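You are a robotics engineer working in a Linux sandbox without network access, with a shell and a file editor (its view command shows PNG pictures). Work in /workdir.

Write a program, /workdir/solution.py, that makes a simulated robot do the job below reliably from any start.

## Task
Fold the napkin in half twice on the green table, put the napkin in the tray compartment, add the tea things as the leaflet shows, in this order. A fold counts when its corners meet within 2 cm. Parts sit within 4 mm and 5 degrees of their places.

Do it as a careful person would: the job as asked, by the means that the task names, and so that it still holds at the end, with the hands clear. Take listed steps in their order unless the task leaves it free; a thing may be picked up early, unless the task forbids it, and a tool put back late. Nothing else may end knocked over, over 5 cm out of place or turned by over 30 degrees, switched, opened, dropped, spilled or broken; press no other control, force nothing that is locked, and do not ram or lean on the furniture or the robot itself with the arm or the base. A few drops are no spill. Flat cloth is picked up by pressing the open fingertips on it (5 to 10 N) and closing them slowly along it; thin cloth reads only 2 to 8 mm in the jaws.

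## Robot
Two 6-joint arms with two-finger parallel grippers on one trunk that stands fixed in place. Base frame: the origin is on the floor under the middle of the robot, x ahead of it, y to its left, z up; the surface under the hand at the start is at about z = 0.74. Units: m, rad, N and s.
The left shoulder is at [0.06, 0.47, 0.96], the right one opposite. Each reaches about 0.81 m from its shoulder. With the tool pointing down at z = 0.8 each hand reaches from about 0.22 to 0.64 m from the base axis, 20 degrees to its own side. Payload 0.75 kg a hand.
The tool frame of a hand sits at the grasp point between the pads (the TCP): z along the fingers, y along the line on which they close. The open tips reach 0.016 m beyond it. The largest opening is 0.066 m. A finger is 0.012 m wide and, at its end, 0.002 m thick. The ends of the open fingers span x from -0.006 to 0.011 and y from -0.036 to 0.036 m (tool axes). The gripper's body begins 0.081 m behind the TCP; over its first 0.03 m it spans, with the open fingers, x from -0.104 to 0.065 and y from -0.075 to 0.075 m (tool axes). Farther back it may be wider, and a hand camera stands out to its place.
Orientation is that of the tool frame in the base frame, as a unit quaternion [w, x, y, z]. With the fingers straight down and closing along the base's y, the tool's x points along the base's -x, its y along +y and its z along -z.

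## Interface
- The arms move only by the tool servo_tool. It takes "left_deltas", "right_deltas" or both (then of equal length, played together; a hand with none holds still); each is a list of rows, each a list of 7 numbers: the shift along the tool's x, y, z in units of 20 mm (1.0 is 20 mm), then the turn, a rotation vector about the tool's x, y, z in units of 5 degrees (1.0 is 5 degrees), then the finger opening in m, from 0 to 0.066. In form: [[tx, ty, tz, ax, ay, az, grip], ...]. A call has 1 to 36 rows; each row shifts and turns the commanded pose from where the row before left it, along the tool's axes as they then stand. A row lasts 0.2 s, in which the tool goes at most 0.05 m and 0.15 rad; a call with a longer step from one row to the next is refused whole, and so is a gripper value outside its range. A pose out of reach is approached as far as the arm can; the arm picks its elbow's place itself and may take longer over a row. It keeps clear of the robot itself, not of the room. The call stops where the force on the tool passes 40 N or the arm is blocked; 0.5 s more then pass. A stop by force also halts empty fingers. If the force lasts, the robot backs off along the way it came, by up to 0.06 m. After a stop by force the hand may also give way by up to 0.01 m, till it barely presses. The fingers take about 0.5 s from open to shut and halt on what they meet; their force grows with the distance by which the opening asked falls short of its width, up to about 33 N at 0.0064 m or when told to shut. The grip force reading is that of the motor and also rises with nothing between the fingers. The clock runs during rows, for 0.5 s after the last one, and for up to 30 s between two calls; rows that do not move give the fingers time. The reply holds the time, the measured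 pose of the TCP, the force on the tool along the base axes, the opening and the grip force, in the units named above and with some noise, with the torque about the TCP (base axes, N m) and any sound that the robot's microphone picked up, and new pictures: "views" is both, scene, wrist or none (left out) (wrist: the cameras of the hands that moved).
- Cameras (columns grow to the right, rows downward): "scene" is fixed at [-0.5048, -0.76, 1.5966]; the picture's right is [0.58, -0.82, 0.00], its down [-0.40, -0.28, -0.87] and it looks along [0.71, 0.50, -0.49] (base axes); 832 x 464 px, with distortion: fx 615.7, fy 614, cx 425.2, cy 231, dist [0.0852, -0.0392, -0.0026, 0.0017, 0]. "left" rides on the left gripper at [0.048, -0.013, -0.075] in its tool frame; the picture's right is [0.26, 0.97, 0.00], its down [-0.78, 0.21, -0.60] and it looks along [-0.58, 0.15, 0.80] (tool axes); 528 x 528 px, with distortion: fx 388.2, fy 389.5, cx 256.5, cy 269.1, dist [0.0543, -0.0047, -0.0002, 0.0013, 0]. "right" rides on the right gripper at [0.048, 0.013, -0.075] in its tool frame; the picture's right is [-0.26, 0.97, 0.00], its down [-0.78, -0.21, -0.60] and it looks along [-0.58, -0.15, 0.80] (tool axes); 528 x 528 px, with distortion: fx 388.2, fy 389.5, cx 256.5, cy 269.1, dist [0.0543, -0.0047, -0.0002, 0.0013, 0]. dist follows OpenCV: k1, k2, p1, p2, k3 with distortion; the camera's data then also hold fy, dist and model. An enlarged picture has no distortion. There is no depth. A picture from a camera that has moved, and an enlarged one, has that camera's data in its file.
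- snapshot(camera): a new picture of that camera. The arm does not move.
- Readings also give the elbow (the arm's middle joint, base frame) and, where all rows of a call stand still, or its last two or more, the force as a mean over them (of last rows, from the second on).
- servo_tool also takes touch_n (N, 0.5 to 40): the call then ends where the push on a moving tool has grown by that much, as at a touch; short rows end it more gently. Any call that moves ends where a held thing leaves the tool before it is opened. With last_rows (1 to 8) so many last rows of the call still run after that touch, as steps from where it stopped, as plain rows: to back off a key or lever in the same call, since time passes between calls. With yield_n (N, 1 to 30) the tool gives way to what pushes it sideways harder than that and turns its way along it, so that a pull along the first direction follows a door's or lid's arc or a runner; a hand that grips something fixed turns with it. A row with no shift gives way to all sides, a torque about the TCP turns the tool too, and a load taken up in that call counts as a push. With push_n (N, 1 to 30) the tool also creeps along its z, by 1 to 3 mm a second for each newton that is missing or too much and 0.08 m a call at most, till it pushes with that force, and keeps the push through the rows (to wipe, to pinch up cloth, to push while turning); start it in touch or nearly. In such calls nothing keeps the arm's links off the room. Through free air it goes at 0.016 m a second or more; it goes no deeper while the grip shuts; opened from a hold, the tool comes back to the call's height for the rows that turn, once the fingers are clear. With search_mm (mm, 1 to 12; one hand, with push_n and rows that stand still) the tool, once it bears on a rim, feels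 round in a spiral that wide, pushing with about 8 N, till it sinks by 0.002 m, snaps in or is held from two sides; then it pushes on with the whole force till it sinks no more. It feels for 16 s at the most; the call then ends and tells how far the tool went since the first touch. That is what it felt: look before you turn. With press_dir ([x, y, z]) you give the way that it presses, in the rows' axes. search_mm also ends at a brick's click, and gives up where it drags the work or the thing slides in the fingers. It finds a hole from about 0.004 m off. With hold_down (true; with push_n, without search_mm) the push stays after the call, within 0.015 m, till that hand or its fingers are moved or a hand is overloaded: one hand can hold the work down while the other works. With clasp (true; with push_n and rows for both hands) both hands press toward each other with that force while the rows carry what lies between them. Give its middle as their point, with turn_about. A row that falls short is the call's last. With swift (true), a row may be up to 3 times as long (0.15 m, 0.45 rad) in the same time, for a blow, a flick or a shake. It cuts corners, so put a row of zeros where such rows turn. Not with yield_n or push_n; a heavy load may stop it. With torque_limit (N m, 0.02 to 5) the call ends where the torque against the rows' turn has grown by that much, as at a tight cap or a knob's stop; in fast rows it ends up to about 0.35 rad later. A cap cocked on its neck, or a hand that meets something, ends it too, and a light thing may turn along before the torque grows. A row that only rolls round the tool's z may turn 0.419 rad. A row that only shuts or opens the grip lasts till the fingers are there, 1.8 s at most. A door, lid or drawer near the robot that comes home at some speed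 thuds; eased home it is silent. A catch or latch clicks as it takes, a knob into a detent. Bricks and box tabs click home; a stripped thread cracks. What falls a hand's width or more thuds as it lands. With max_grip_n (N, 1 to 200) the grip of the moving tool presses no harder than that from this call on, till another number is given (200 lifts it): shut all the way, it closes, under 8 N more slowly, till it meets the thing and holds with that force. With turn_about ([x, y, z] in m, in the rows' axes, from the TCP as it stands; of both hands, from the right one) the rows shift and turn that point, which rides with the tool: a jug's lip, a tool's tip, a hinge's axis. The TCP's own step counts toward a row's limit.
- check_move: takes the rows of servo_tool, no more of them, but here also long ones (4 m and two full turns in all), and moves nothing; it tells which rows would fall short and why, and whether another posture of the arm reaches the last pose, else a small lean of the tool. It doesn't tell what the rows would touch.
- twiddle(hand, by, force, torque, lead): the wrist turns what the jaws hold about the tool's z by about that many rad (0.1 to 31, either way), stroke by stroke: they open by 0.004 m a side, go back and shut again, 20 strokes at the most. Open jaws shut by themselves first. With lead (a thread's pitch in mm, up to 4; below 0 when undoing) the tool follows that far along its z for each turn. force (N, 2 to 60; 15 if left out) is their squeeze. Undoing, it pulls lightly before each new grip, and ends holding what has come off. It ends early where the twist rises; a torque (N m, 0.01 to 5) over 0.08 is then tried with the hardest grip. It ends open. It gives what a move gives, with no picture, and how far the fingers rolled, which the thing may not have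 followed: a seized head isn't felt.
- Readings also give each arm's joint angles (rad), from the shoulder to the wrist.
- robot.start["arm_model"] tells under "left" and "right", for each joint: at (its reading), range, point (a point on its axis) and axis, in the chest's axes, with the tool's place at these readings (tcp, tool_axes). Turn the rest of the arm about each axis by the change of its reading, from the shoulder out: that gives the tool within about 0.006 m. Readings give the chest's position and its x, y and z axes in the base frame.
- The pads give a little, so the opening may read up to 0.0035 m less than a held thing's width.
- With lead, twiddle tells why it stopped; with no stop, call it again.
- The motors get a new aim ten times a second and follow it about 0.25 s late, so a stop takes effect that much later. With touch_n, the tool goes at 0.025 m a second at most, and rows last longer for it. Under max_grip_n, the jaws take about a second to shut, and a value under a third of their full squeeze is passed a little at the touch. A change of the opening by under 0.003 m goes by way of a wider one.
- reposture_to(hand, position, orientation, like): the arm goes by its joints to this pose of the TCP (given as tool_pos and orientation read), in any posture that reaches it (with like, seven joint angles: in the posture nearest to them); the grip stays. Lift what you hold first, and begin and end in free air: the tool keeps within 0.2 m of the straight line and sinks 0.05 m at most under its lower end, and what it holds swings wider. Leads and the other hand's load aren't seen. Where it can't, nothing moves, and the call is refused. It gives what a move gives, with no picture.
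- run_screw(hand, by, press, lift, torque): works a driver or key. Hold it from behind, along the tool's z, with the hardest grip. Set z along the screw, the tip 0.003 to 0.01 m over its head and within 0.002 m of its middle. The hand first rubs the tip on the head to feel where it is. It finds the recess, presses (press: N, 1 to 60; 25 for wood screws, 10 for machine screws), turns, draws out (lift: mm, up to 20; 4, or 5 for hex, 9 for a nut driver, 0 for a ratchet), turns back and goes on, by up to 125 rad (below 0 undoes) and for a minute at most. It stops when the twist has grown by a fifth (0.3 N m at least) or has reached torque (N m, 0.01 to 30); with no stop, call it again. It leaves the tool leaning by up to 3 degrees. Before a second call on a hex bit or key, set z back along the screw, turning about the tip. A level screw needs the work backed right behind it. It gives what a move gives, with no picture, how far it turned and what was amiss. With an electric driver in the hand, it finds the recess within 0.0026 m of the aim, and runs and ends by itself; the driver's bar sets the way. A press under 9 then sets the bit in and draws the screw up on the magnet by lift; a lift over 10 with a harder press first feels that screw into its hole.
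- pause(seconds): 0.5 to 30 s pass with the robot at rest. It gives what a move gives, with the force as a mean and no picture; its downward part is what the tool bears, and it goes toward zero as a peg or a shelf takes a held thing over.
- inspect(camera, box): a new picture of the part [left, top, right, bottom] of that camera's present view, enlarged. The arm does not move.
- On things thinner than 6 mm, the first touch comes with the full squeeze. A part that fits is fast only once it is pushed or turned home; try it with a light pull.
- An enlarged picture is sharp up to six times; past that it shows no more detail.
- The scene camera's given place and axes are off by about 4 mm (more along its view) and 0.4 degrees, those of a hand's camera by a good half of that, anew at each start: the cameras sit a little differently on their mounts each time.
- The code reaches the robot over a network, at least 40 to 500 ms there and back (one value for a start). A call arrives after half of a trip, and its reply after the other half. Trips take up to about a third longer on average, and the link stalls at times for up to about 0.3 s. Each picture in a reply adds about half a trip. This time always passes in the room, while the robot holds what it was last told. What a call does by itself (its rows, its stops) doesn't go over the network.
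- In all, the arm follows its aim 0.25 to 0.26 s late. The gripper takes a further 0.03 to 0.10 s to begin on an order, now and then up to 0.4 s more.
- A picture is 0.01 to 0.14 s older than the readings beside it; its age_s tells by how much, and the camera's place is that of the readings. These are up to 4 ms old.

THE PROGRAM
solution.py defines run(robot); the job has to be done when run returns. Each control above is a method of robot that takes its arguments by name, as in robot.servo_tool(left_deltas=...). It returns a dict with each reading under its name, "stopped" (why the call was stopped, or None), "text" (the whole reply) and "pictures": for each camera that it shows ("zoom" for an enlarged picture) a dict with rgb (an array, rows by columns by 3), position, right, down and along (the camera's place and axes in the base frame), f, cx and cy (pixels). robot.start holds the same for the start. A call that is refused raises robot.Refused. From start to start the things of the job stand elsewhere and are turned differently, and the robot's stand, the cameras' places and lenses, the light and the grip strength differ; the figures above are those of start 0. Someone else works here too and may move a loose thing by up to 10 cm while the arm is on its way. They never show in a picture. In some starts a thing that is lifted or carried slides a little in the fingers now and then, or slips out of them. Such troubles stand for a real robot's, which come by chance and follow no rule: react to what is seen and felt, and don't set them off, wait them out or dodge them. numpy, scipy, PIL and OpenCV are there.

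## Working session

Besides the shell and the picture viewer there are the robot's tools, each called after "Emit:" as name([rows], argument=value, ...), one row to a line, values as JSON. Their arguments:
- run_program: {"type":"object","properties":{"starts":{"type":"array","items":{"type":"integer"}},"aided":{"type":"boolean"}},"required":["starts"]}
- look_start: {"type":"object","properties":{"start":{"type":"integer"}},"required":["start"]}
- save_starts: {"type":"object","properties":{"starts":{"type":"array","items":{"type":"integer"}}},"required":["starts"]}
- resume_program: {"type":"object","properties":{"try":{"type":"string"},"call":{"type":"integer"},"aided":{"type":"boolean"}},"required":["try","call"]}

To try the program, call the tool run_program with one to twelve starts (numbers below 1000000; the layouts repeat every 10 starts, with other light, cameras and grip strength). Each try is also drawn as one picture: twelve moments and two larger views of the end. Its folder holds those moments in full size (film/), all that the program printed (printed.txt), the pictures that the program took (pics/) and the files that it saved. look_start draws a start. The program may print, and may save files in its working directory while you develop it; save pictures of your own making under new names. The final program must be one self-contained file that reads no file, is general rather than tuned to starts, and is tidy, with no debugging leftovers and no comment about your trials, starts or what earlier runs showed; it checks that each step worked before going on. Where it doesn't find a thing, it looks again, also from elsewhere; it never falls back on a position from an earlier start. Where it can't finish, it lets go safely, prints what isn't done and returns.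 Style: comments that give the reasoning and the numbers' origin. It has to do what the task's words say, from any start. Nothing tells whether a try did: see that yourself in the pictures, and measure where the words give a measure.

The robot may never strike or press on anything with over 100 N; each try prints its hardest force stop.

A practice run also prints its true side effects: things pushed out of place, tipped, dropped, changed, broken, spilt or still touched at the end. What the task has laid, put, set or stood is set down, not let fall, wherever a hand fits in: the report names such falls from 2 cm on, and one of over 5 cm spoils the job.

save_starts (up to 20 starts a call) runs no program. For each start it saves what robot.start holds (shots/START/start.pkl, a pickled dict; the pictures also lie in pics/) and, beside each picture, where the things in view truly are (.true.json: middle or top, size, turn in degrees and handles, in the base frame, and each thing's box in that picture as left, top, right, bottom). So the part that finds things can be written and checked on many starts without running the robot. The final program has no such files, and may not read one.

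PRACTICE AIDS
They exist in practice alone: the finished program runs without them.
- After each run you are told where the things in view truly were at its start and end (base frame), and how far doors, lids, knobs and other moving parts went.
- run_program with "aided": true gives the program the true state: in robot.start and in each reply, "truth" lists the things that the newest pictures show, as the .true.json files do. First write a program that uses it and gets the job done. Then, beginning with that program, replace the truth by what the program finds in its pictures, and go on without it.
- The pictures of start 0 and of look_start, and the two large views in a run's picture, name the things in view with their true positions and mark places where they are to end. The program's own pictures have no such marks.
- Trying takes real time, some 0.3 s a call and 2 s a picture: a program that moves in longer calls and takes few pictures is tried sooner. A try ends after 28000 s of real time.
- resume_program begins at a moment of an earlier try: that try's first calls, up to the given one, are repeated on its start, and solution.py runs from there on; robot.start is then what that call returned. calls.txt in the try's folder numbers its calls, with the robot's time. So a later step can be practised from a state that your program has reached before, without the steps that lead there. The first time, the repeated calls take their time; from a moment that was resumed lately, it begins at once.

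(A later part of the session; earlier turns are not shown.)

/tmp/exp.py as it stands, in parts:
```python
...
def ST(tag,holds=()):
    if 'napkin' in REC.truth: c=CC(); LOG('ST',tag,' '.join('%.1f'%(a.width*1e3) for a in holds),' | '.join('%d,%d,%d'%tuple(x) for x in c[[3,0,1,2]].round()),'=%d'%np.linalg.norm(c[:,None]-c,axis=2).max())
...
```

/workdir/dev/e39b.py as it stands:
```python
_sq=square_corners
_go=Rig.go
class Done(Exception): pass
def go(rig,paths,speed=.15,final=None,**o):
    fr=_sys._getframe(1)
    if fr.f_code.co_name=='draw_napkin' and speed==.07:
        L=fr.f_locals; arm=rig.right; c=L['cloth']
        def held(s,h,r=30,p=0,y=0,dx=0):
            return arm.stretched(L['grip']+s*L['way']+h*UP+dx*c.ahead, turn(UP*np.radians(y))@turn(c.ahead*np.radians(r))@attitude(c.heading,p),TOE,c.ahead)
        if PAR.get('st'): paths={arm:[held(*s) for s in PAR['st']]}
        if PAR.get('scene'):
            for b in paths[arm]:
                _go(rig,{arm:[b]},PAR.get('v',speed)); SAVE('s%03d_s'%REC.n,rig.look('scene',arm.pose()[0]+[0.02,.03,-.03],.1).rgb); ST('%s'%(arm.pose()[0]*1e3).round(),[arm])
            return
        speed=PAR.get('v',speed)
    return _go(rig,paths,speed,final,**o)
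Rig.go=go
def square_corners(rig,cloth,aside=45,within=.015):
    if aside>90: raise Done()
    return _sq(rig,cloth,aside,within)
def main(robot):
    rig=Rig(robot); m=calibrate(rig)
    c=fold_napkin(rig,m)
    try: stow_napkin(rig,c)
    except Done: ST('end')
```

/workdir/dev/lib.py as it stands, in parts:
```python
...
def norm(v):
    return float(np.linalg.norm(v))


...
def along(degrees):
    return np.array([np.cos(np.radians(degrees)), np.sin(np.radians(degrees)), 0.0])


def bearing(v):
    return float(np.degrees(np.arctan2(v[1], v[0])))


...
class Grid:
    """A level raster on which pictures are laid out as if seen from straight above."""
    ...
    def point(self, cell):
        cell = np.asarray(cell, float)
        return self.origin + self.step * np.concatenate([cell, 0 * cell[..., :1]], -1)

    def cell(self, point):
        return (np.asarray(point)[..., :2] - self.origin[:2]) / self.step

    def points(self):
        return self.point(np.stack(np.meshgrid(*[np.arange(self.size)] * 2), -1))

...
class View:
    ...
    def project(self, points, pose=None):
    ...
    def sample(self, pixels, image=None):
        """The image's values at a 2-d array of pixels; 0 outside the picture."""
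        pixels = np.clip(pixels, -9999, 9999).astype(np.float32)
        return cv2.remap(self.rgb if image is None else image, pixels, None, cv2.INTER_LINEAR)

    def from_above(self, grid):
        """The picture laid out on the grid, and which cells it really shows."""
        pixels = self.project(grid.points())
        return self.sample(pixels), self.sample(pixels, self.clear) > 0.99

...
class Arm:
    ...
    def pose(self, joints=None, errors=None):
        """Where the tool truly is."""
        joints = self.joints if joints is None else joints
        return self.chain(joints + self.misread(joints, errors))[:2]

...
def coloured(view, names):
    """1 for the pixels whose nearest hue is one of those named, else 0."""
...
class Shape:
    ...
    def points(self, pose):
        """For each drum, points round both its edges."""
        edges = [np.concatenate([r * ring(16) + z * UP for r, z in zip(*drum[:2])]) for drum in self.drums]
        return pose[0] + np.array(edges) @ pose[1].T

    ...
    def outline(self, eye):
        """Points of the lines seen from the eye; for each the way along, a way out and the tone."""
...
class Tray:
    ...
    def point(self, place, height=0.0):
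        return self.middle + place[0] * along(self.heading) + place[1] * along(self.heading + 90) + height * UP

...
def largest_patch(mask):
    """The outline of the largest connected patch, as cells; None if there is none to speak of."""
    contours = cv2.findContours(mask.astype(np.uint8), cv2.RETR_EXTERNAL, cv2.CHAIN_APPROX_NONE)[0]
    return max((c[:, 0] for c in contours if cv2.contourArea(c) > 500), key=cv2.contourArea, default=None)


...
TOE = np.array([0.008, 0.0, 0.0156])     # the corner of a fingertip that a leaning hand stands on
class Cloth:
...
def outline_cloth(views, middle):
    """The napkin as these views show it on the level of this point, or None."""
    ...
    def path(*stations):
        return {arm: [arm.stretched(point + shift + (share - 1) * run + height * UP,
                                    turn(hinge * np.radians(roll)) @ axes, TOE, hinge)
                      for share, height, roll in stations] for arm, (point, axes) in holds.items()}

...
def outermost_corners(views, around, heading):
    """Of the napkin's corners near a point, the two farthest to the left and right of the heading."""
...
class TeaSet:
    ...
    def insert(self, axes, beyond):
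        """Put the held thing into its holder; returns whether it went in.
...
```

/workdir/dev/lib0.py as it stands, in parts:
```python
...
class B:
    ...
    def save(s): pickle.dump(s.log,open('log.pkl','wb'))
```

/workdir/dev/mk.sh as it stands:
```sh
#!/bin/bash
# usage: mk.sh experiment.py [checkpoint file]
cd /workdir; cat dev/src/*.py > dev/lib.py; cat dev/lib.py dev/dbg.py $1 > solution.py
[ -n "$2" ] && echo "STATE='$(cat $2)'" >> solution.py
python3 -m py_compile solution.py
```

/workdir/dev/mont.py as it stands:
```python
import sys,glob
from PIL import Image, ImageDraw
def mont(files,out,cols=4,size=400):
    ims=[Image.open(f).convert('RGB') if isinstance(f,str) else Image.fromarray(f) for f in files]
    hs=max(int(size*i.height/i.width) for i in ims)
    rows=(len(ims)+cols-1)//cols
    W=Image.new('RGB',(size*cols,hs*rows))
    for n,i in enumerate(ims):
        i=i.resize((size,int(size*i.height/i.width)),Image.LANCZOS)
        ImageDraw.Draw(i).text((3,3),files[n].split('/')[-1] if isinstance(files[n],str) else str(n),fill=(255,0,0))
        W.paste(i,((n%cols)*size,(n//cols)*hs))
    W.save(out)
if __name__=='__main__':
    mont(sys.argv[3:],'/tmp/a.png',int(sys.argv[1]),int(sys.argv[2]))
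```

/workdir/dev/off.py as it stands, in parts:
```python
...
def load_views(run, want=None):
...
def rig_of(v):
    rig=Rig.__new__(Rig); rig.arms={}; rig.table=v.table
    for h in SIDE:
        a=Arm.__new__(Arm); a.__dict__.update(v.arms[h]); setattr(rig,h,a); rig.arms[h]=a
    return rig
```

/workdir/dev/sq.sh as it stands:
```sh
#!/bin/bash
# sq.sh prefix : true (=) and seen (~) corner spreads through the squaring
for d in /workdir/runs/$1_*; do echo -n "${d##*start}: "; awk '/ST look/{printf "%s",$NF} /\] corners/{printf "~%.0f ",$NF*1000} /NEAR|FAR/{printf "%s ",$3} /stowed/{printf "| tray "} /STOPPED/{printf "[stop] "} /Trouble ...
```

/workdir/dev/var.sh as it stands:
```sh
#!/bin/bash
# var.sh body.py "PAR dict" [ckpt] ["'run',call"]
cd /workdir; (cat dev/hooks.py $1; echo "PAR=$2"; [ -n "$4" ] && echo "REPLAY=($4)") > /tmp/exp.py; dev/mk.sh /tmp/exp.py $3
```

```bash
cd /workdir; cat > dev/cv.sh <<'E'
#!/bin/bash
d=$(ls -d /workdir/runs/* | tail -1); grep -E "ST \[|stowed|ST end" $d/log.txt | cut -c1-130; python3 /workdir/dev/mont.py 4 400 $(ls $d/s1*_s.* 2>/dev/null) $(ls $d/s1*tray* | tail -1)
E
chmod +x dev/cv.sh; dev/cv.sh
```

```text
[103 199s] ST [373. -86. 787.] 2.4 438,26,5 | 441,33,1 | 441,41,0 | 451,36,0 =17
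[105 201s] ST [ 378. -140.  817.] 2.4 439,-39,6 | 438,-30,1 | 440,-22,0 | 450,-28,0 =18
[107 204s] ST [ 389. -232.  818.] 2.4 454,-129,14 | 453,-124,4 | 456,-117,0 | 463,-120,0 =18
[109 206s] ST [ 404. -347.  792.] 2.4 466,-233,14 | 464,-225,7 | 468,-218,6 | 476,-220,6 =18
[111 208s] ST [ 408. -369.  770.] 2.4 477,-258,20 | 475,-250,10 | 479,-244,6 | 485,-244,6 =21
[115 215s] stowed [0.0028 0.0046 0.    ] 4.0142 0.1544 0.1444 0.8179 2
[115 215s] ST end  481,-261,19 | 478,-253,8 | 483,-247,6 | 489,-248,6 =20
```

View /tmp/a.png

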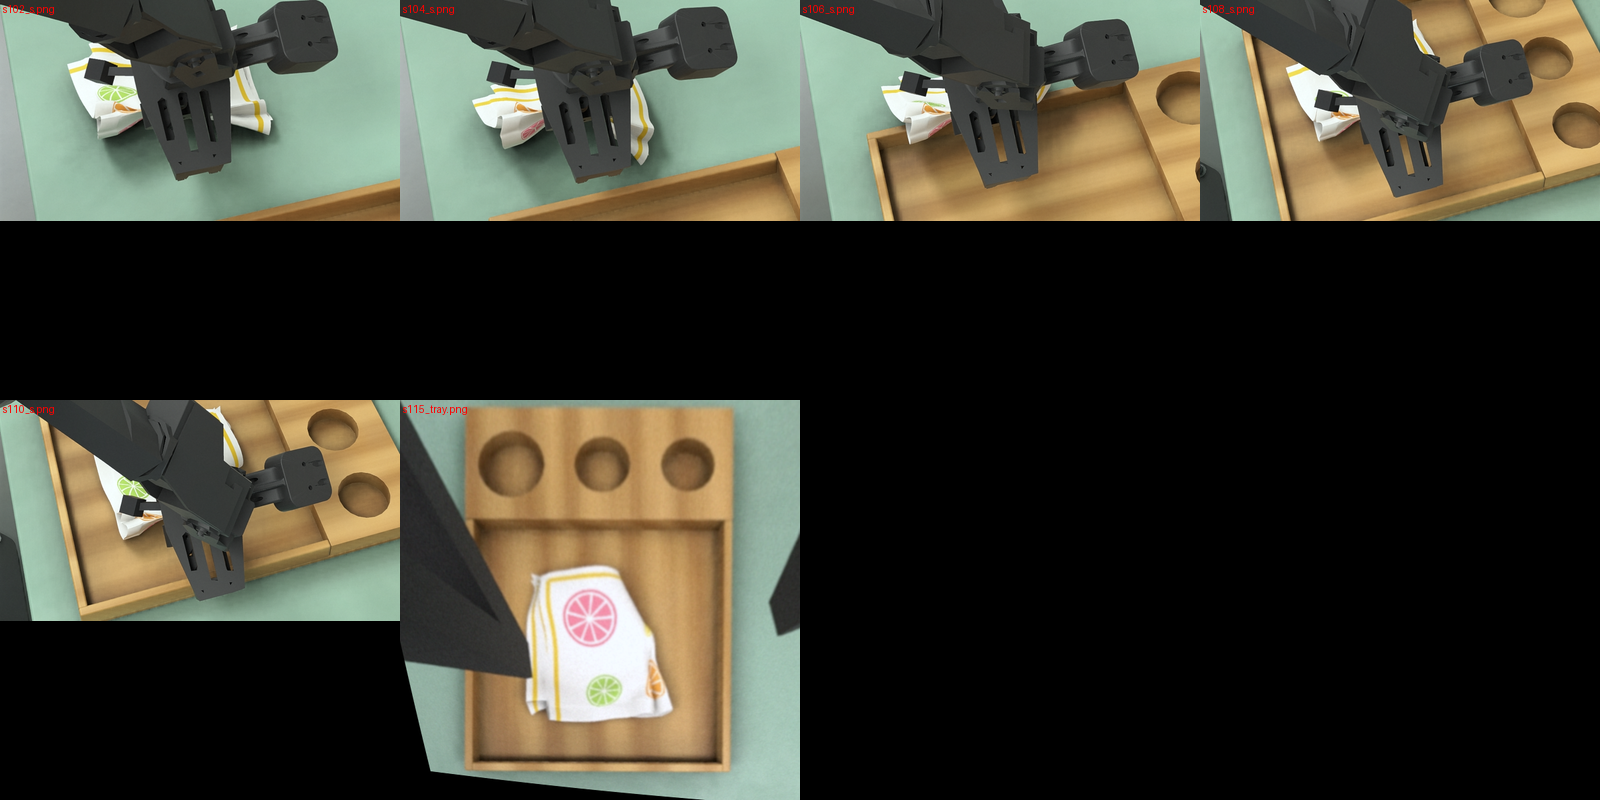

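```bash
cd /workdir; dev/var.sh dev/e39b.py "dict(pic=1,scene=1,st=[(.07,.023,30,10),(.25,.04,30,22),(.45,.04,30,22),(.6,.04,30,22),(.93,.033,30,10),(1,.008)])" "" "'083_start42',101"
```

```text
(no output)
```

Emit:
resume_program(try="083_start42", call=101, aided=true)

```text
start 42: the program ran to its end; ended at 183 s after 0 calls; force stops 0; side effects: tea napkin is still touched; picture: runs/086_start42/film.png
truly, at the start (base frame, m): napkin middle [0.474, 0.04, 0.74], its own corners [[0.306, 0.191, 0.74], [0.323, -0.128, 0.74], [0.642, -0.111, 0.74], [0.625, 0.208, 0.74]], 100% lying open; green table top [0.614, 0.0, 0.74], turned -90.0 degrees; tray compartment top [0.418, -0.315, 0.746], turned -90.0 degrees; pink tea beaker middle [0.648, 0.398, 0.785], turned -102.0 degrees; steel tea strainer middle [0.431, 0.388, 0.773], turned -56.0 degrees; panda lid middle [0.322, 0.419, 0.759], turned -69.0 degrees; green tea caddy middle [0.679, 0.177, 0.771], turned -85.0 degrees; yellow sugar pot middle [0.558, 0.32, 0.766], turned -127.0 degrees; yellow sugar lid middle [0.328, 0.297, 0.755], turned -123.0 degrees; pink sticker tin middle [0.384, 1.035, 0.748], turned -6.0 degrees
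truly, at the end (base frame, m): napkin middle [0.379, -0.022, 0.745], its own corners [[0.448, 0.045, 0.74], [0.449, 0.051, 0.74], [0.456, 0.046, 0.74], [0.448, 0.039, 0.746]], 19% lying open; green table top [0.614, 0.0, 0.74], turned -90.0 degrees; tray compartment top [0.418, -0.315, 0.746], turned -90.0 degrees; pink tea beaker middle [0.648, 0.398, 0.785], turned -102.0 degrees; steel tea strainer middle [0.431, 0.388, 0.773], turned -56.0 degrees; panda lid middle [0.322, 0.419, 0.759], turned -69.0 degrees; green tea caddy middle [0.679, 0.177, 0.771], turned -85.0 degrees; yellow sugar pot middle [0.558, 0.32, 0.766], turned -127.0 degrees; yellow sugar lid middle [0.328, 0.297, 0.755], turned -123.0 degrees; bamboo tea tray middle [0.466, -0.315, 0.752], turned -90.0 degrees
hed
    raise Trouble(f"the {self.name} hand can't reach {np.round(point, 3)}")
<run_path>.Trouble: the right hand can't reach [ 0.384 -0.24   0.785]
```

```bash
cd /workdir; dev/cv.sh
```

```text
ls: cannot access '/workdir/runs/086_start42/s1*tray*': No such file or directory
Traceback (most recent call last):
  File "/workdir/dev/mont.py", line 14, in <module>
    mont(sys.argv[3:],'/tmp/a.png',int(sys.argv[1]),int(sys.argv[2]))
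    ~~~~^^^^^^^^^^^^^^^^^^^^^^^^^^^^^^^^^^^^^^^^^^^^^^^^^^^^^^^^^^^^^
  File "/workdir/dev/mont.py", line 5, in mont
    hs=max(int(size*i.height/i.width) for i in ims)
ValueError: max() iterable argument is empty
```

View /tmp/a.png

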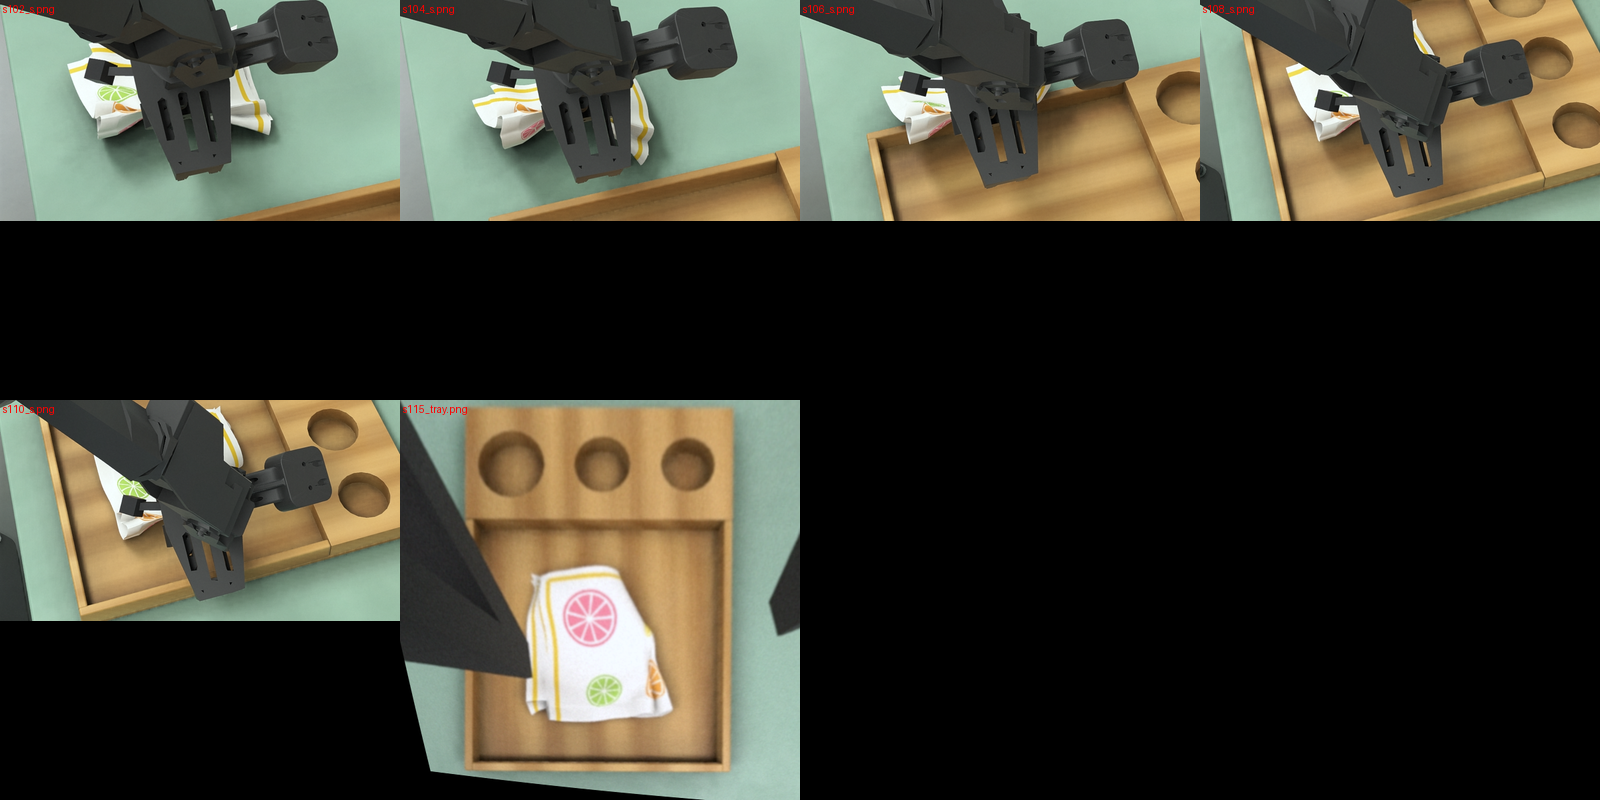

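```bash
cd /workdir; dev/var.sh dev/e39b.py "dict(pic=1,scene=1,st=[(.07,.023,25,10),(.25,.04,20,18),(.42,.04,15,18),(.55,.04,15,12),(.93,.033,30,0),(1,.008)])" "" "'083_start42',101"
```

```text
(no output)
```

Emit:
resume_program(try="083_start42", call=101, aided=true)

```text
start 42: the program ran to its end; ended at 211 s after 16 calls; force stops 0; side effects: none; picture: runs/087_start42/film.png
truly, at the start (base frame, m): napkin middle [0.474, 0.04, 0.74], its own corners [[0.306, 0.191, 0.74], [0.323, -0.128, 0.74], [0.642, -0.111, 0.74], [0.625, 0.208, 0.74]], 100% lying open; green table top [0.614, 0.0, 0.74], turned -90.0 degrees; tray compartment top [0.418, -0.315, 0.746], turned -90.0 degrees; pink tea beaker middle [0.648, 0.398, 0.785], turned -102.0 degrees; steel tea strainer middle [0.431, 0.388, 0.773], turned -56.0 degrees; panda lid middle [0.322, 0.419, 0.759], turned -69.0 degrees; green tea caddy middle [0.679, 0.177, 0.771], turned -85.0 degrees; yellow sugar pot middle [0.558, 0.32, 0.766], turned -127.0 degrees; yellow sugar lid middle [0.328, 0.297, 0.755], turned -123.0 degrees; pink sticker tin middle [0.384, 1.035, 0.748], turned -6.0 degrees
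truly, at the end (base frame, m): napkin middle [0.409, -0.315, 0.754], its own corners [[0.476, -0.252, 0.75], [0.482, -0.249, 0.747], [0.489, -0.249, 0.746], [0.476, -0.257, 0.76]], 17% lying open; green table top [0.614, 0.0, 0.74], turned -90.0 degrees; tray compartment top [0.418, -0.315, 0.746], turned -90.0 degrees; pink tea beaker middle [0.648, 0.398, 0.785], turned -102.0 degrees; steel tea strainer middle [0.431, 0.388, 0.773], turned -56.0 degrees; panda lid middle [0.322, 0.419, 0.759], turned -69.0 degrees; green tea caddy middle [0.679, 0.177, 0.771], turned -85.0 degrees; yellow sugar pot middle [0.558, 0.32, 0.766], turned -127.0 degrees; yellow sugar lid middle [0.328, 0.297, 0.755], turned -123.0 degrees; bamboo tea tray middle [0.466, -0.315, 0.752], turned -90.0 degrees
```

```bash
cd /workdir; dev/cv.sh; cp /tmp/a.png /tmp/a1.png; dev/var.sh dev/e39b.py "dict(pic=1,scene=1,st=[(.07,.023,30,0,10),(.25,.038,30,0,30),(.42,.038,30,0,30),(.55,.038,30,0,30),(.93,.033,30,0),(1,.008)])" "" "'083_start42',101"
```

```text
[103 196s] ST [370. -85. 783.] 2.4 447,19,3 | 449,28,0 | 449,35,0 | 457,30,0 =16
[105 197s] ST [ 374. -137.  801.] 2.4 454,-42,7 | 455,-33,2 | 457,-26,0 | 463,-30,0 =17
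[107 199s] ST [ 378. -189.  801.] 2.4 460,-91,14 | 461,-87,5 | 464,-81,1 | 471,-85,0 =18
[109 200s] ST [ 386. -229.  800.] 2.4 472,-136,24 | 473,-136,11 | 475,-137,1 | 485,-141,0 =27
[111 203s] ST [ 404. -347.  793.] 2.4 468,-234,18 | 467,-227,9 | 472,-222,6 | 481,-225,6 =19
[113 205s] ST [ 406. -370.  769.] 2.4 476,-260,23 | 475,-255,12 | 481,-251,8 | 489,-250,6 =23
[117 210s] stowed [-0.0008  0.0083  0.    ] 5.0131 0.1536 0.1437 0.8291 2
[117 210s] ST end  476,-257,20 | 476,-252,10 | 482,-249,7 | 489,-249,6 =20
```

Emit:
resume_program(try="083_start42", call=101, aided=true)

```text
start 42: the program ran to its end; ended at 214 s after 16 calls; force stops 0; side effects: none; picture: runs/088_start42/film.png
truly, at the start (base frame, m): napkin middle [0.474, 0.04, 0.74], its own corners [[0.306, 0.191, 0.74], [0.323, -0.128, 0.74], [0.642, -0.111, 0.74], [0.625, 0.208, 0.74]], 100% lying open; green table top [0.614, 0.0, 0.74], turned -90.0 degrees; tray compartment top [0.418, -0.315, 0.746], turned -90.0 degrees; pink tea beaker middle [0.648, 0.398, 0.785], turned -102.0 degrees; steel tea strainer middle [0.431, 0.388, 0.773], turned -56.0 degrees; panda lid middle [0.322, 0.419, 0.759], turned -69.0 degrees; green tea caddy middle [0.679, 0.177, 0.771], turned -85.0 degrees; yellow sugar pot middle [0.558, 0.32, 0.766], turned -127.0 degrees; yellow sugar lid middle [0.328, 0.297, 0.755], turned -123.0 degrees; pink sticker tin middle [0.384, 1.035, 0.748], turned -6.0 degrees
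truly, at the end (base frame, m): napkin middle [0.414, -0.321, 0.751], its own corners [[0.472, -0.245, 0.747], [0.474, -0.236, 0.746], [0.482, -0.24, 0.746], [0.473, -0.254, 0.75]], 20% lying open; green table top [0.614, 0.0, 0.74], turned -90.0 degrees; tray compartment top [0.418, -0.315, 0.746], turned -90.0 degrees; pink tea beaker middle [0.648, 0.398, 0.785], turned -102.0 degrees; steel tea strainer middle [0.431, 0.388, 0.773], turned -56.0 degrees; panda lid middle [0.322, 0.419, 0.759], turned -69.0 degrees; green tea caddy middle [0.679, 0.177, 0.771], turned -85.0 degrees; yellow sugar pot middle [0.558, 0.32, 0.766], turned -127.0 degrees; yellow sugar lid middle [0.328, 0.297, 0.755], turned -123.0 degrees; bamboo tea tray middle [0.466, -0.315, 0.752], turned -90.0 degrees
```

```bash
cd /workdir; dev/cv.sh; python3 -c "
from PIL import Image
a,b=Image.open('/tmp/a1.png'),Image.open('/tmp/a.png'); c=Image.new('RGB',(a.width,a.height+b.height)); c.paste(a,(0,0)); c.paste(b,(0,a.height)); c.resize((1300,1300)).save('/tmp/a.png')"
```

```text
[103 199s] ST [375. -85. 780.] 2.4 434,30,7 | 437,38,1 | 438,45,0 | 448,41,0 =19
[105 201s] ST [ 379. -135.  795.] 2.4 404,-12,8 | 406,-4,1 | 407,4,0 | 418,0,0 =20
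[107 203s] ST [ 387. -186.  796.] 2.4 400,-60,7 | 399,-52,1 | 399,-43,0 | 411,-46,0 =19
[109 204s] ST [ 393. -227.  796.] 2.4 407,-101,5 | 406,-93,1 | 407,-84,0 | 418,-87,0 =18
[111 207s] ST [ 403. -346.  793.] 2.1 460,-230,10 | 459,-221,7 | 461,-212,6 | 472,-218,6 =18
[113 208s] ST [ 408. -370.  770.] 2.1 472,-254,10 | 471,-244,7 | 473,-235,6 | 480,-239,6 =19
[117 214s] stowed [-0.0019  0.0022  0.    ] 3.9005 0.1571 0.1466 0.9376 2
[117 214s] ST end  473,-254,10 | 472,-245,7 | 474,-236,6 | 482,-240,6 =18
```

View /tmp/a.png

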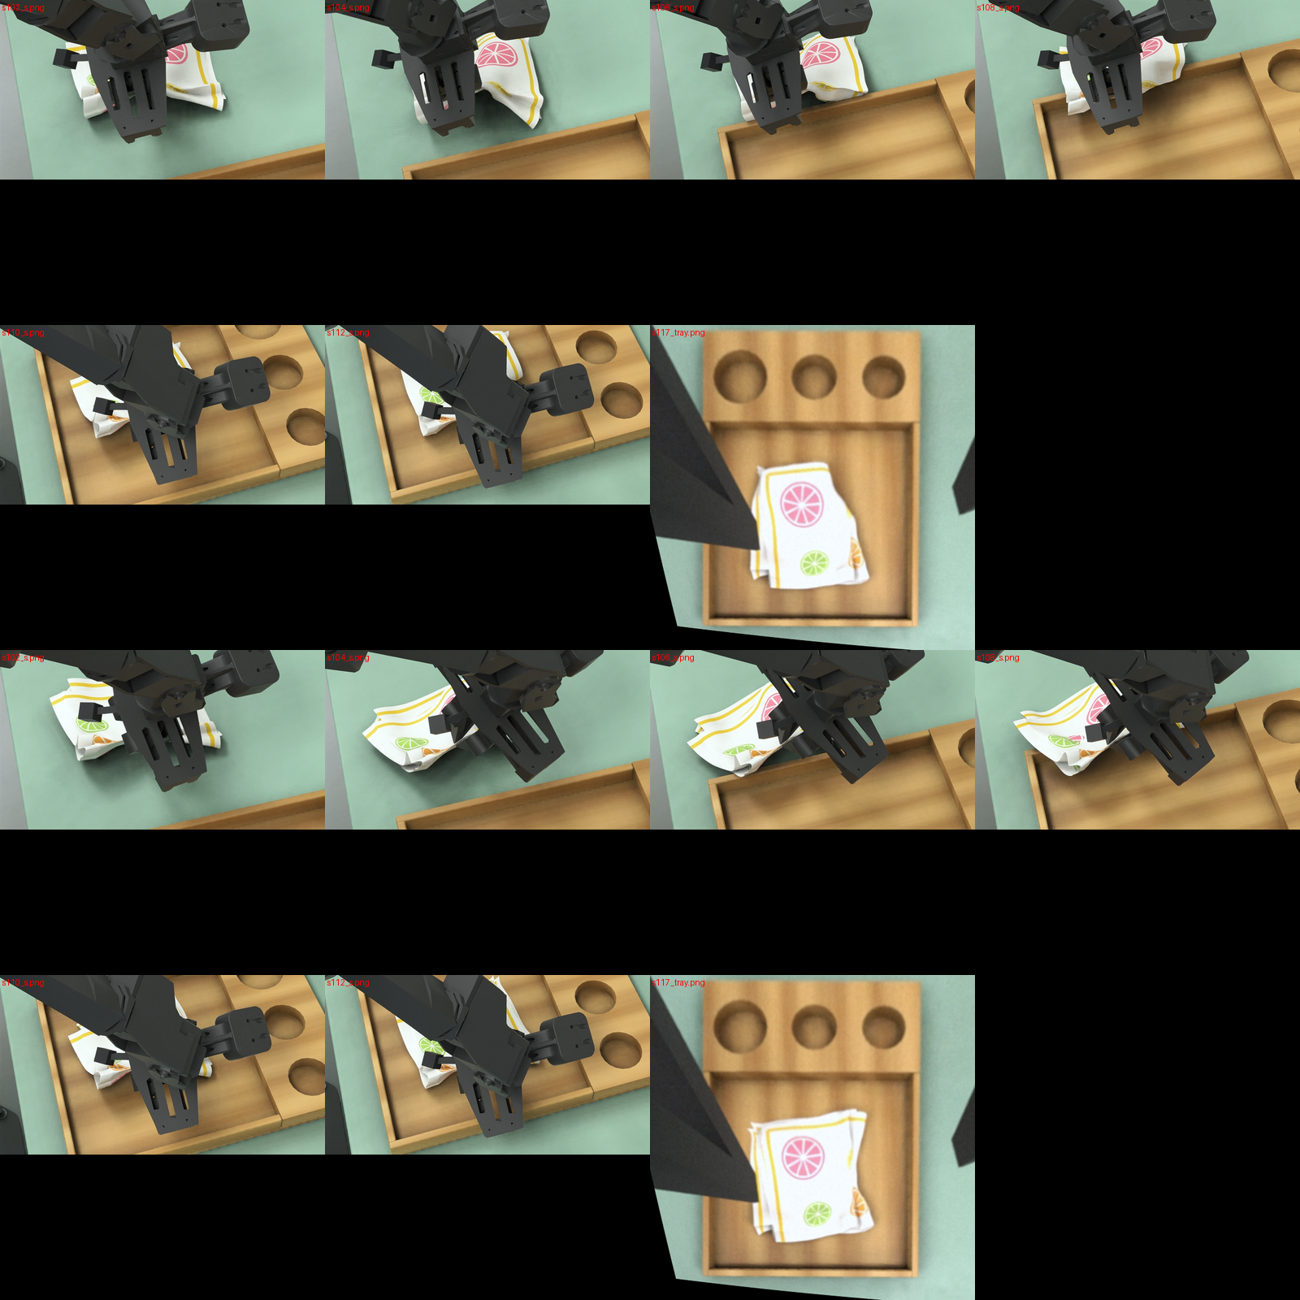

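```bash
cd /workdir; dev/sq.sh 083; ls runs/083_start69/s1*; python3 dev/mont.py 6 266 $(ls runs/083_start69/s1*_k.png runs/083_start69/s1*tray.png runs/083_start45/s1*_k.png runs/083_start148/s1*_k.png runs/083_start148/s1*tray.png)
```

```text
108: =10~2 | tray NEAR =12~14 =15~2 FAR =15~16 =7~6 
148: =23~25 =10~12 | tray NEAR =20~0 FAR =20~12 
42: =15~16 =14~10 | tray NEAR =23~29 =17~11 =16~6 FAR =16~8 
43: =12~14 | tray NEAR =10~2 FAR =10~10 
45: =7~2 | tray NEAR =10=10=10=10=10FAR =10~5 
46: =11~11 | tray NEAR =10~1 FAR =10~10 
55: =19~22 =5~9 | tray NEAR =18~2 FAR =18~17 =11~3 
56: =10~2 | tray NEAR =9~1 FAR =9~2 
58: =14~15 | tray NEAR =14~17 =16~2 FAR =16~18 =6~8 
63: =12~12 | tray NEAR =11~1 FAR =11~11 
68: =16~11 | tray NEAR =15~14 =15~3 FAR =15~8 
69: =15~17 =8~9 | tray NEAR =11~25 =22~34 =26~2 FAR =26~20 =16~8 
runs/083_start69/s108_tray.png
runs/083_start69/s112_k.png
runs/083_start69/s118_ka.png
runs/083_start69/s126_k.png
runs/083_start69/s131_ka.png
runs/083_start69/s139_k.png
runs/083_start69/s143_k.png
runs/083_start69/s148_ka.png
runs/083_start69/s156_k.png
runs/083_start69/s158_tray.png
```

View /tmp/a.png

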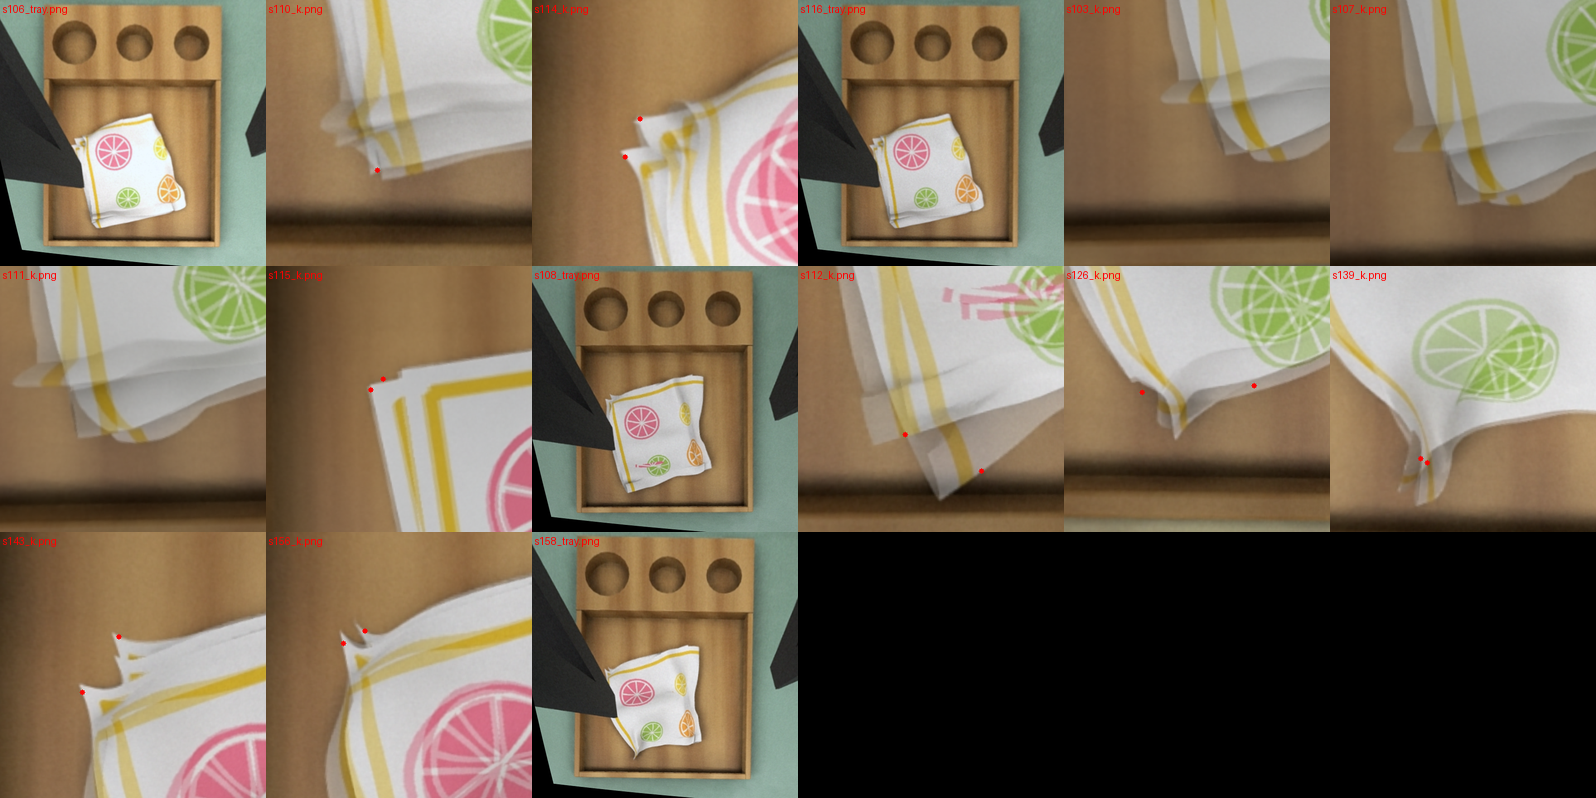

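```bash
cd /workdir; cat dev/off.py; sed -n 1,60p dev/src/d_see.py; ls -d runs/0[6-8]* | wc -l; ls runs/07[5-9]* runs/08[0-2]* -d
```

```text
"""offline helpers: load a run"""
import pickle, glob, sys, os, json
sys.path.insert(0,'/workdir/dev')
for _f in sorted(glob.glob('/workdir/dev/src/*.py')): exec(compile(open(_f).read(),_f,'exec'))
_lk=Rig.look
exec(open('/workdir/dev/dbg.py').read()); Rig.look=_lk
from mont import mont
def stream(p):
    out=[]
    with open(p,'rb') as f:
        while True:
            try: out.append(pickle.load(f))
            except Exception: return out
def load_views(run, want=None):
    calls=stream(run+'/calls.pkl'); out=[]
    for d in stream(run+'/views.pkl'):
        if want and not want(d): continue
        v=View.__new__(View); v.__dict__.update(d)
        p=list(calls[d['n']][2]['pictures'].values())[0]
        v.rgb=cv2.imdecode(p['rgb'],1).astype(np.float32)/(1 if d['white'] is None else d['white']); v.clear=np.ones(v.rgb.shape[:2],np.float32)
        v.balance(1.0); rig=rig_of(v)
        for a in rig.arms.values(): a.elbow=np.array(calls[d['n']][2].get(a.name+'_elbow',getattr(a,'elbow',a.shoulder+UP*0.3)))
        rig.mask_robot(v); out.append(v)
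    return out
def rig_of(v):
    rig=Rig.__new__(Rig); rig.arms={}; rig.table=v.table
    for h in SIDE:
        a=Arm.__new__(Arm); a.__dict__.update(v.arms[h]); setattr(rig,h,a); rig.arms[h]=a
    return rig


# ---------------------------------------------------------------- seeing round things
#
# A colour is told by its hue, (log red/green, log blue/green) after white balance on the
# napkin, which shade and exposure hardly change. The hues were measured in pictures.

HUES = {"grey": (0.0, 0.0), "table": (-0.19, -0.09), "pink": (0.20, 0.06), "gold": (0.13, -0.49),
        "yellow": (0.10, -0.74), "lime": (-0.32, -0.56), "green": (-0.62, -0.24), "wood": (0.27, -0.42)}

# Tones: weights on log red, green and blue whose sum falls on the way out across an outline.
# Glossy things mirror what is round them, so on most outlines any change of colour counts.
GREEN, DARK, ANY = (-0.8, 0.8, 0), (-0.3, -0.3, -0.3), (0, 0, 0)

# How far a rough pose may be off along x, y, z (m) and about them (rad).
STANDING = [0.01, 0.01, 0.001, 1e-4, 1e-4, 1e-4]
UPRIGHT = [0.01, 0.01, 0.01, 1e-4, 1e-4, 1e-4]
LOOSE = [0.004, 0.004, 0.004, 0.06, 0.06, 1e-4]
FALLEN = [0.02, 0.02, 0.004, 0.05, 0.05, 0.3]


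def coloured(view, names):
    """1 for the pixels whose nearest hue is one of those named, else 0."""
    if names in ("dark", "bright"):
        dark = view.logs[..., 1] < np.percentile(view.logs[::4, ::4, 1], 70) - 0.6
        return np.float32(dark == (names == "dark"))
    if view.hues is None:
        hue = view.logs[..., ::2] - view.logs[..., 1:2]
        view.hues = np.argmin([((hue - np.float32(h)) ** 2).sum(2) for h in HUES.values()], 0)
    return np.float32([name in names.split() for name in HUES])[view.hues]


def ring(count):
    angles = 2 * np.pi * (np.arange(count) + 0.5) / count
    return np.c_[np.cos(angles), np.sin(angles), np.zeros(count)]


class Shape:
    """A round thing, given in mm from the middle of its foot.

    drums: (radius or both radii, bottom, top, tone) of its parts; those with a tone show an
    outline. circles: (radius, height, tone) of lines seen from above. patches: (inner and outer
    radius, height, hues) of level rings by which it is recognised standing. grips: the (height,
    width) where the pads hold it, standing and fallen. fallen: its tilt and hues then.
    sure: a share of fitting outline midway between its own and that of things that look alike."""

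    def __init__(self, drums, circles, patches=(), grips=((0, 0),), fallen=None, sure=0.55):
        self.drums = [(np.ones(2) * r / 1e3, np.array([a, b]) / 1e3, tone) for r, a, b, tone in drums]
        self.circles = [(r / 1e3, z / 1e3, tone) for r, z, tone in circles]
        self.patches = [(a / 1e3, b / 1e3, z / 1e3, hues) for a, b, z, hues in patches]
        self.grips, self.fallen, self.sure = np.array(grips) / 1e3, fallen, sure
        self.radius, self.height = (max(np.max(part[k]) for part in self.drums + self.circles) for k in (0, 1))

    def points(self, pose):
        """For each drum, points round both its edges."""
        edges = [np.concatenate([r * ring(16) + z * UP for r, z in zip(*drum[:2])]) for drum in self.drums]
        return pose[0] + np.array(edges) @ pose[1].T

    def hides(self, points, eye, margin):
        """Which points the shape, grown by the margin, hides from the eye; all in its own frame."""
78
runs/075_start108
runs/075_start118
runs/075_start138
runs/075_start148
runs/075_start158
runs/075_start168
runs/075_start178
runs/075_start208
runs/076_start0
runs/077_start108
runs/078_start69
runs/079_start108
runs/080_start69
runs/081_start68
runs/082_start56
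```

```bash
cd /workdir; cat > /tmp/n.py <<'E'
import sys; sys.path.insert(0,'/workdir/dev')
from off import *
import off
files=[]
for run in sorted(glob.glob('/workdir/runs/0[6-8]*')):
    if not os.path.exists(run+'/log.txt') or not os.path.exists(run+'/views.pkl'): continue
    log=open(run+'/log.txt').read()
    m=re.findall(r'\[(\d+) \d+s\] stowed',log)
    if not m: continue
    n=int(m[-1])
    try: v=load_views(run,lambda d:d['n']==n)
    except Exception as e: continue
    if not v: continue
    v=v[0]; st=int(run.split('start')[1]); floor=np.array([.418+.05*(st%10==8),-.315,v.table+.006])
    c=outline_cloth([v],floor)
    h=c.heading+135; mid=c.outline[np.argmax(c.outline@along(h))]
    r=outermost_corners([v],mid,h)
    g=Grid(mid-.01*along(h),.04,.0004); im=v.from_above(g)[0]
    for p in r or []: cv2.circle(im,tuple(int(x) for x in g.cell(p).round()),3,(255,0,0),-1)
    f='/tmp/n/%s_%s.png'%(run[-12:].replace('start','').split('/')[-1],'%.0f'%(norm(r[0]-r[1])*1e3) if r else '-'); os.makedirs('/tmp/n',exist_ok=True)
    cv2.imwrite(f,np.clip(np.rot90(im,1)[:,::-1,::-1],0,255).astype(np.uint8)); files.append(f)
print(len(files)); mont(files[-60:],'/tmp/a.png',10,160)
E
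python3 /tmp/n.py
```

```text
54
```

View /tmp/a.png

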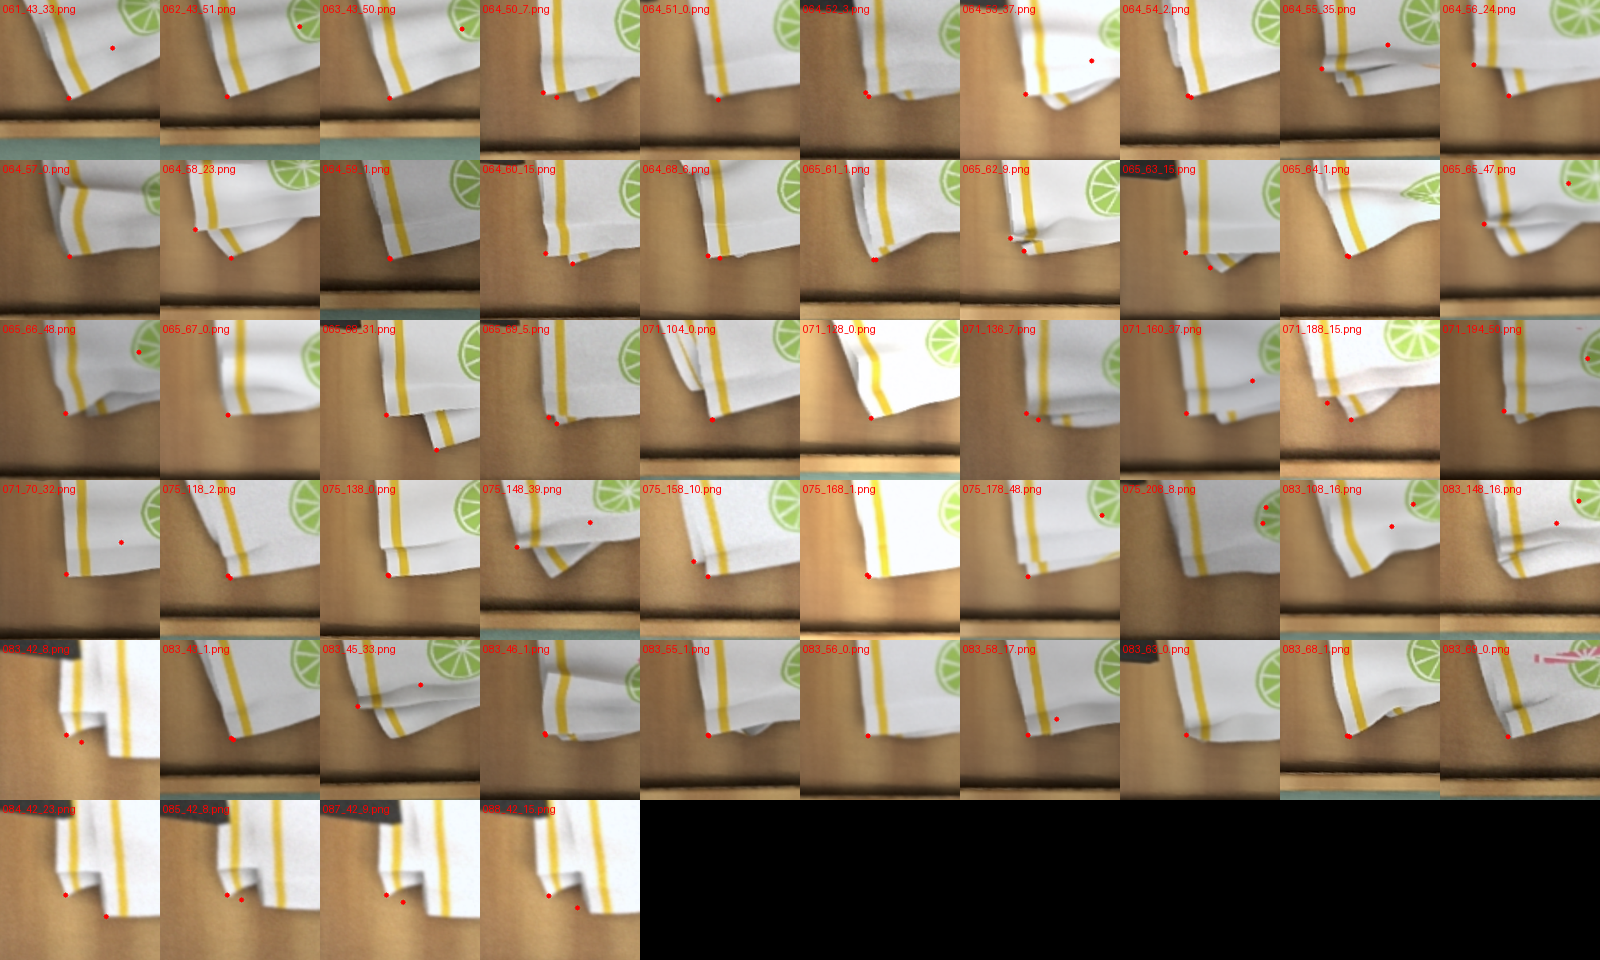

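```bash
cd /workdir; cat > /tmp/n.py <<'E'
import sys; sys.path.insert(0,'/workdir/dev')
from off import *
def oc2(views, around, heading, ground):
    grid = Grid(around, 0.045, 0.0004)
    bare, seen = np.max([[view.sample(view.project(grid.points()), mask * view.clear)
                          for mask in (np.maximum(coloured(view, ground), view.rgb[..., 1] < 60), 1)] for view in views], 0)
    cloth = cv2.morphologyEx(np.float32(cv2.GaussianBlur(bare, (0, 0), 1) < 0.5), cv2.MORPH_CLOSE, grid.disc(0.003))
    outline = largest_patch(cloth)
    if outline is None:
        return None
    oc2.o=grid.point(outline)
    disc = grid.disc(0.008)
    sharp = (cv2.filter2D(cloth, -1, disc / disc.sum()) < 0.41) & (cv2.erode(seen, disc, borderValue=0) > 0.99)
    corners = grid.point(outline[sharp[outline[:, 1], outline[:, 0]]])
    order = np.argsort(corners @ along(heading + 90))
    return (np.median(corners[order[-3:]],0), np.median(corners[order[:3]],0)) if len(order) else None
files=[]; tot=0
for run in sorted(glob.glob('/workdir/runs/0[6-8]*')):
    if not os.path.exists(run+'/views.pkl'): continue
    ns=[int(f[-9:-6]) for f in sorted(glob.glob(run+'/s???_k.png'))]
    try: V={v.n:v for v in load_views(run,lambda d:any(n-2<=d['n']<=n for n in ns) and d['camera']=='right')}
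    except Exception: continue
    for n in ns:
        if n not in V or n-2 not in V: continue
        vs=[V[n-2],V[n]]; P=[rig_of(v).right.pose() for v in vs]; ways=[bearing(r[:,1])-90 for p,r in P]
        mid=np.mean([p+r@TOE+.035*along(w) for (p,r),w in zip(P,ways)],0); h=bearing(along(ways[0])+along(ways[1])); tray=mid[1]<-.15; mid[2]=vs[0].table+.006*tray
        a=outermost_corners(vs,mid,h); b=oc2(vs,mid,h,'wood' if tray else 'table'); tot+=1
        ga,gb=[norm(r[0]-r[1])*1e3 if r else -1 for r in (a,b)]
        if abs(ga-gb)<2 and h<100: continue
        g=Grid(mid-.01*along(h),.04,.0004); im=np.mean([v.from_above(g)[0] for v in vs],0)
        for p in oc2.o[::2]: cv2.circle(im,tuple(int(x) for x in g.cell(p).round()),0,(0,200,255),-1)
        for r,col,s in ((a,(255,0,0),4),(b,(0,0,255),2)):
            for p in r or []: cv2.circle(im,tuple(int(x) for x in g.cell(p).round()),s,col,-1)
        f='/tmp/n/%s_%d_%.0f>%.0f.png'%(run[-12:].replace('start','').split('/')[-1],n,ga,gb)
        cv2.imwrite(f,np.clip(np.rot90(im,1)[:,::-1,::-1],0,255).astype(np.uint8)); files.append(f)
print(tot,len(files)); mont(files[-48:],'/tmp/a.png',8,200)
E
python3 /tmp/n.py
```

```text
169 36
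```

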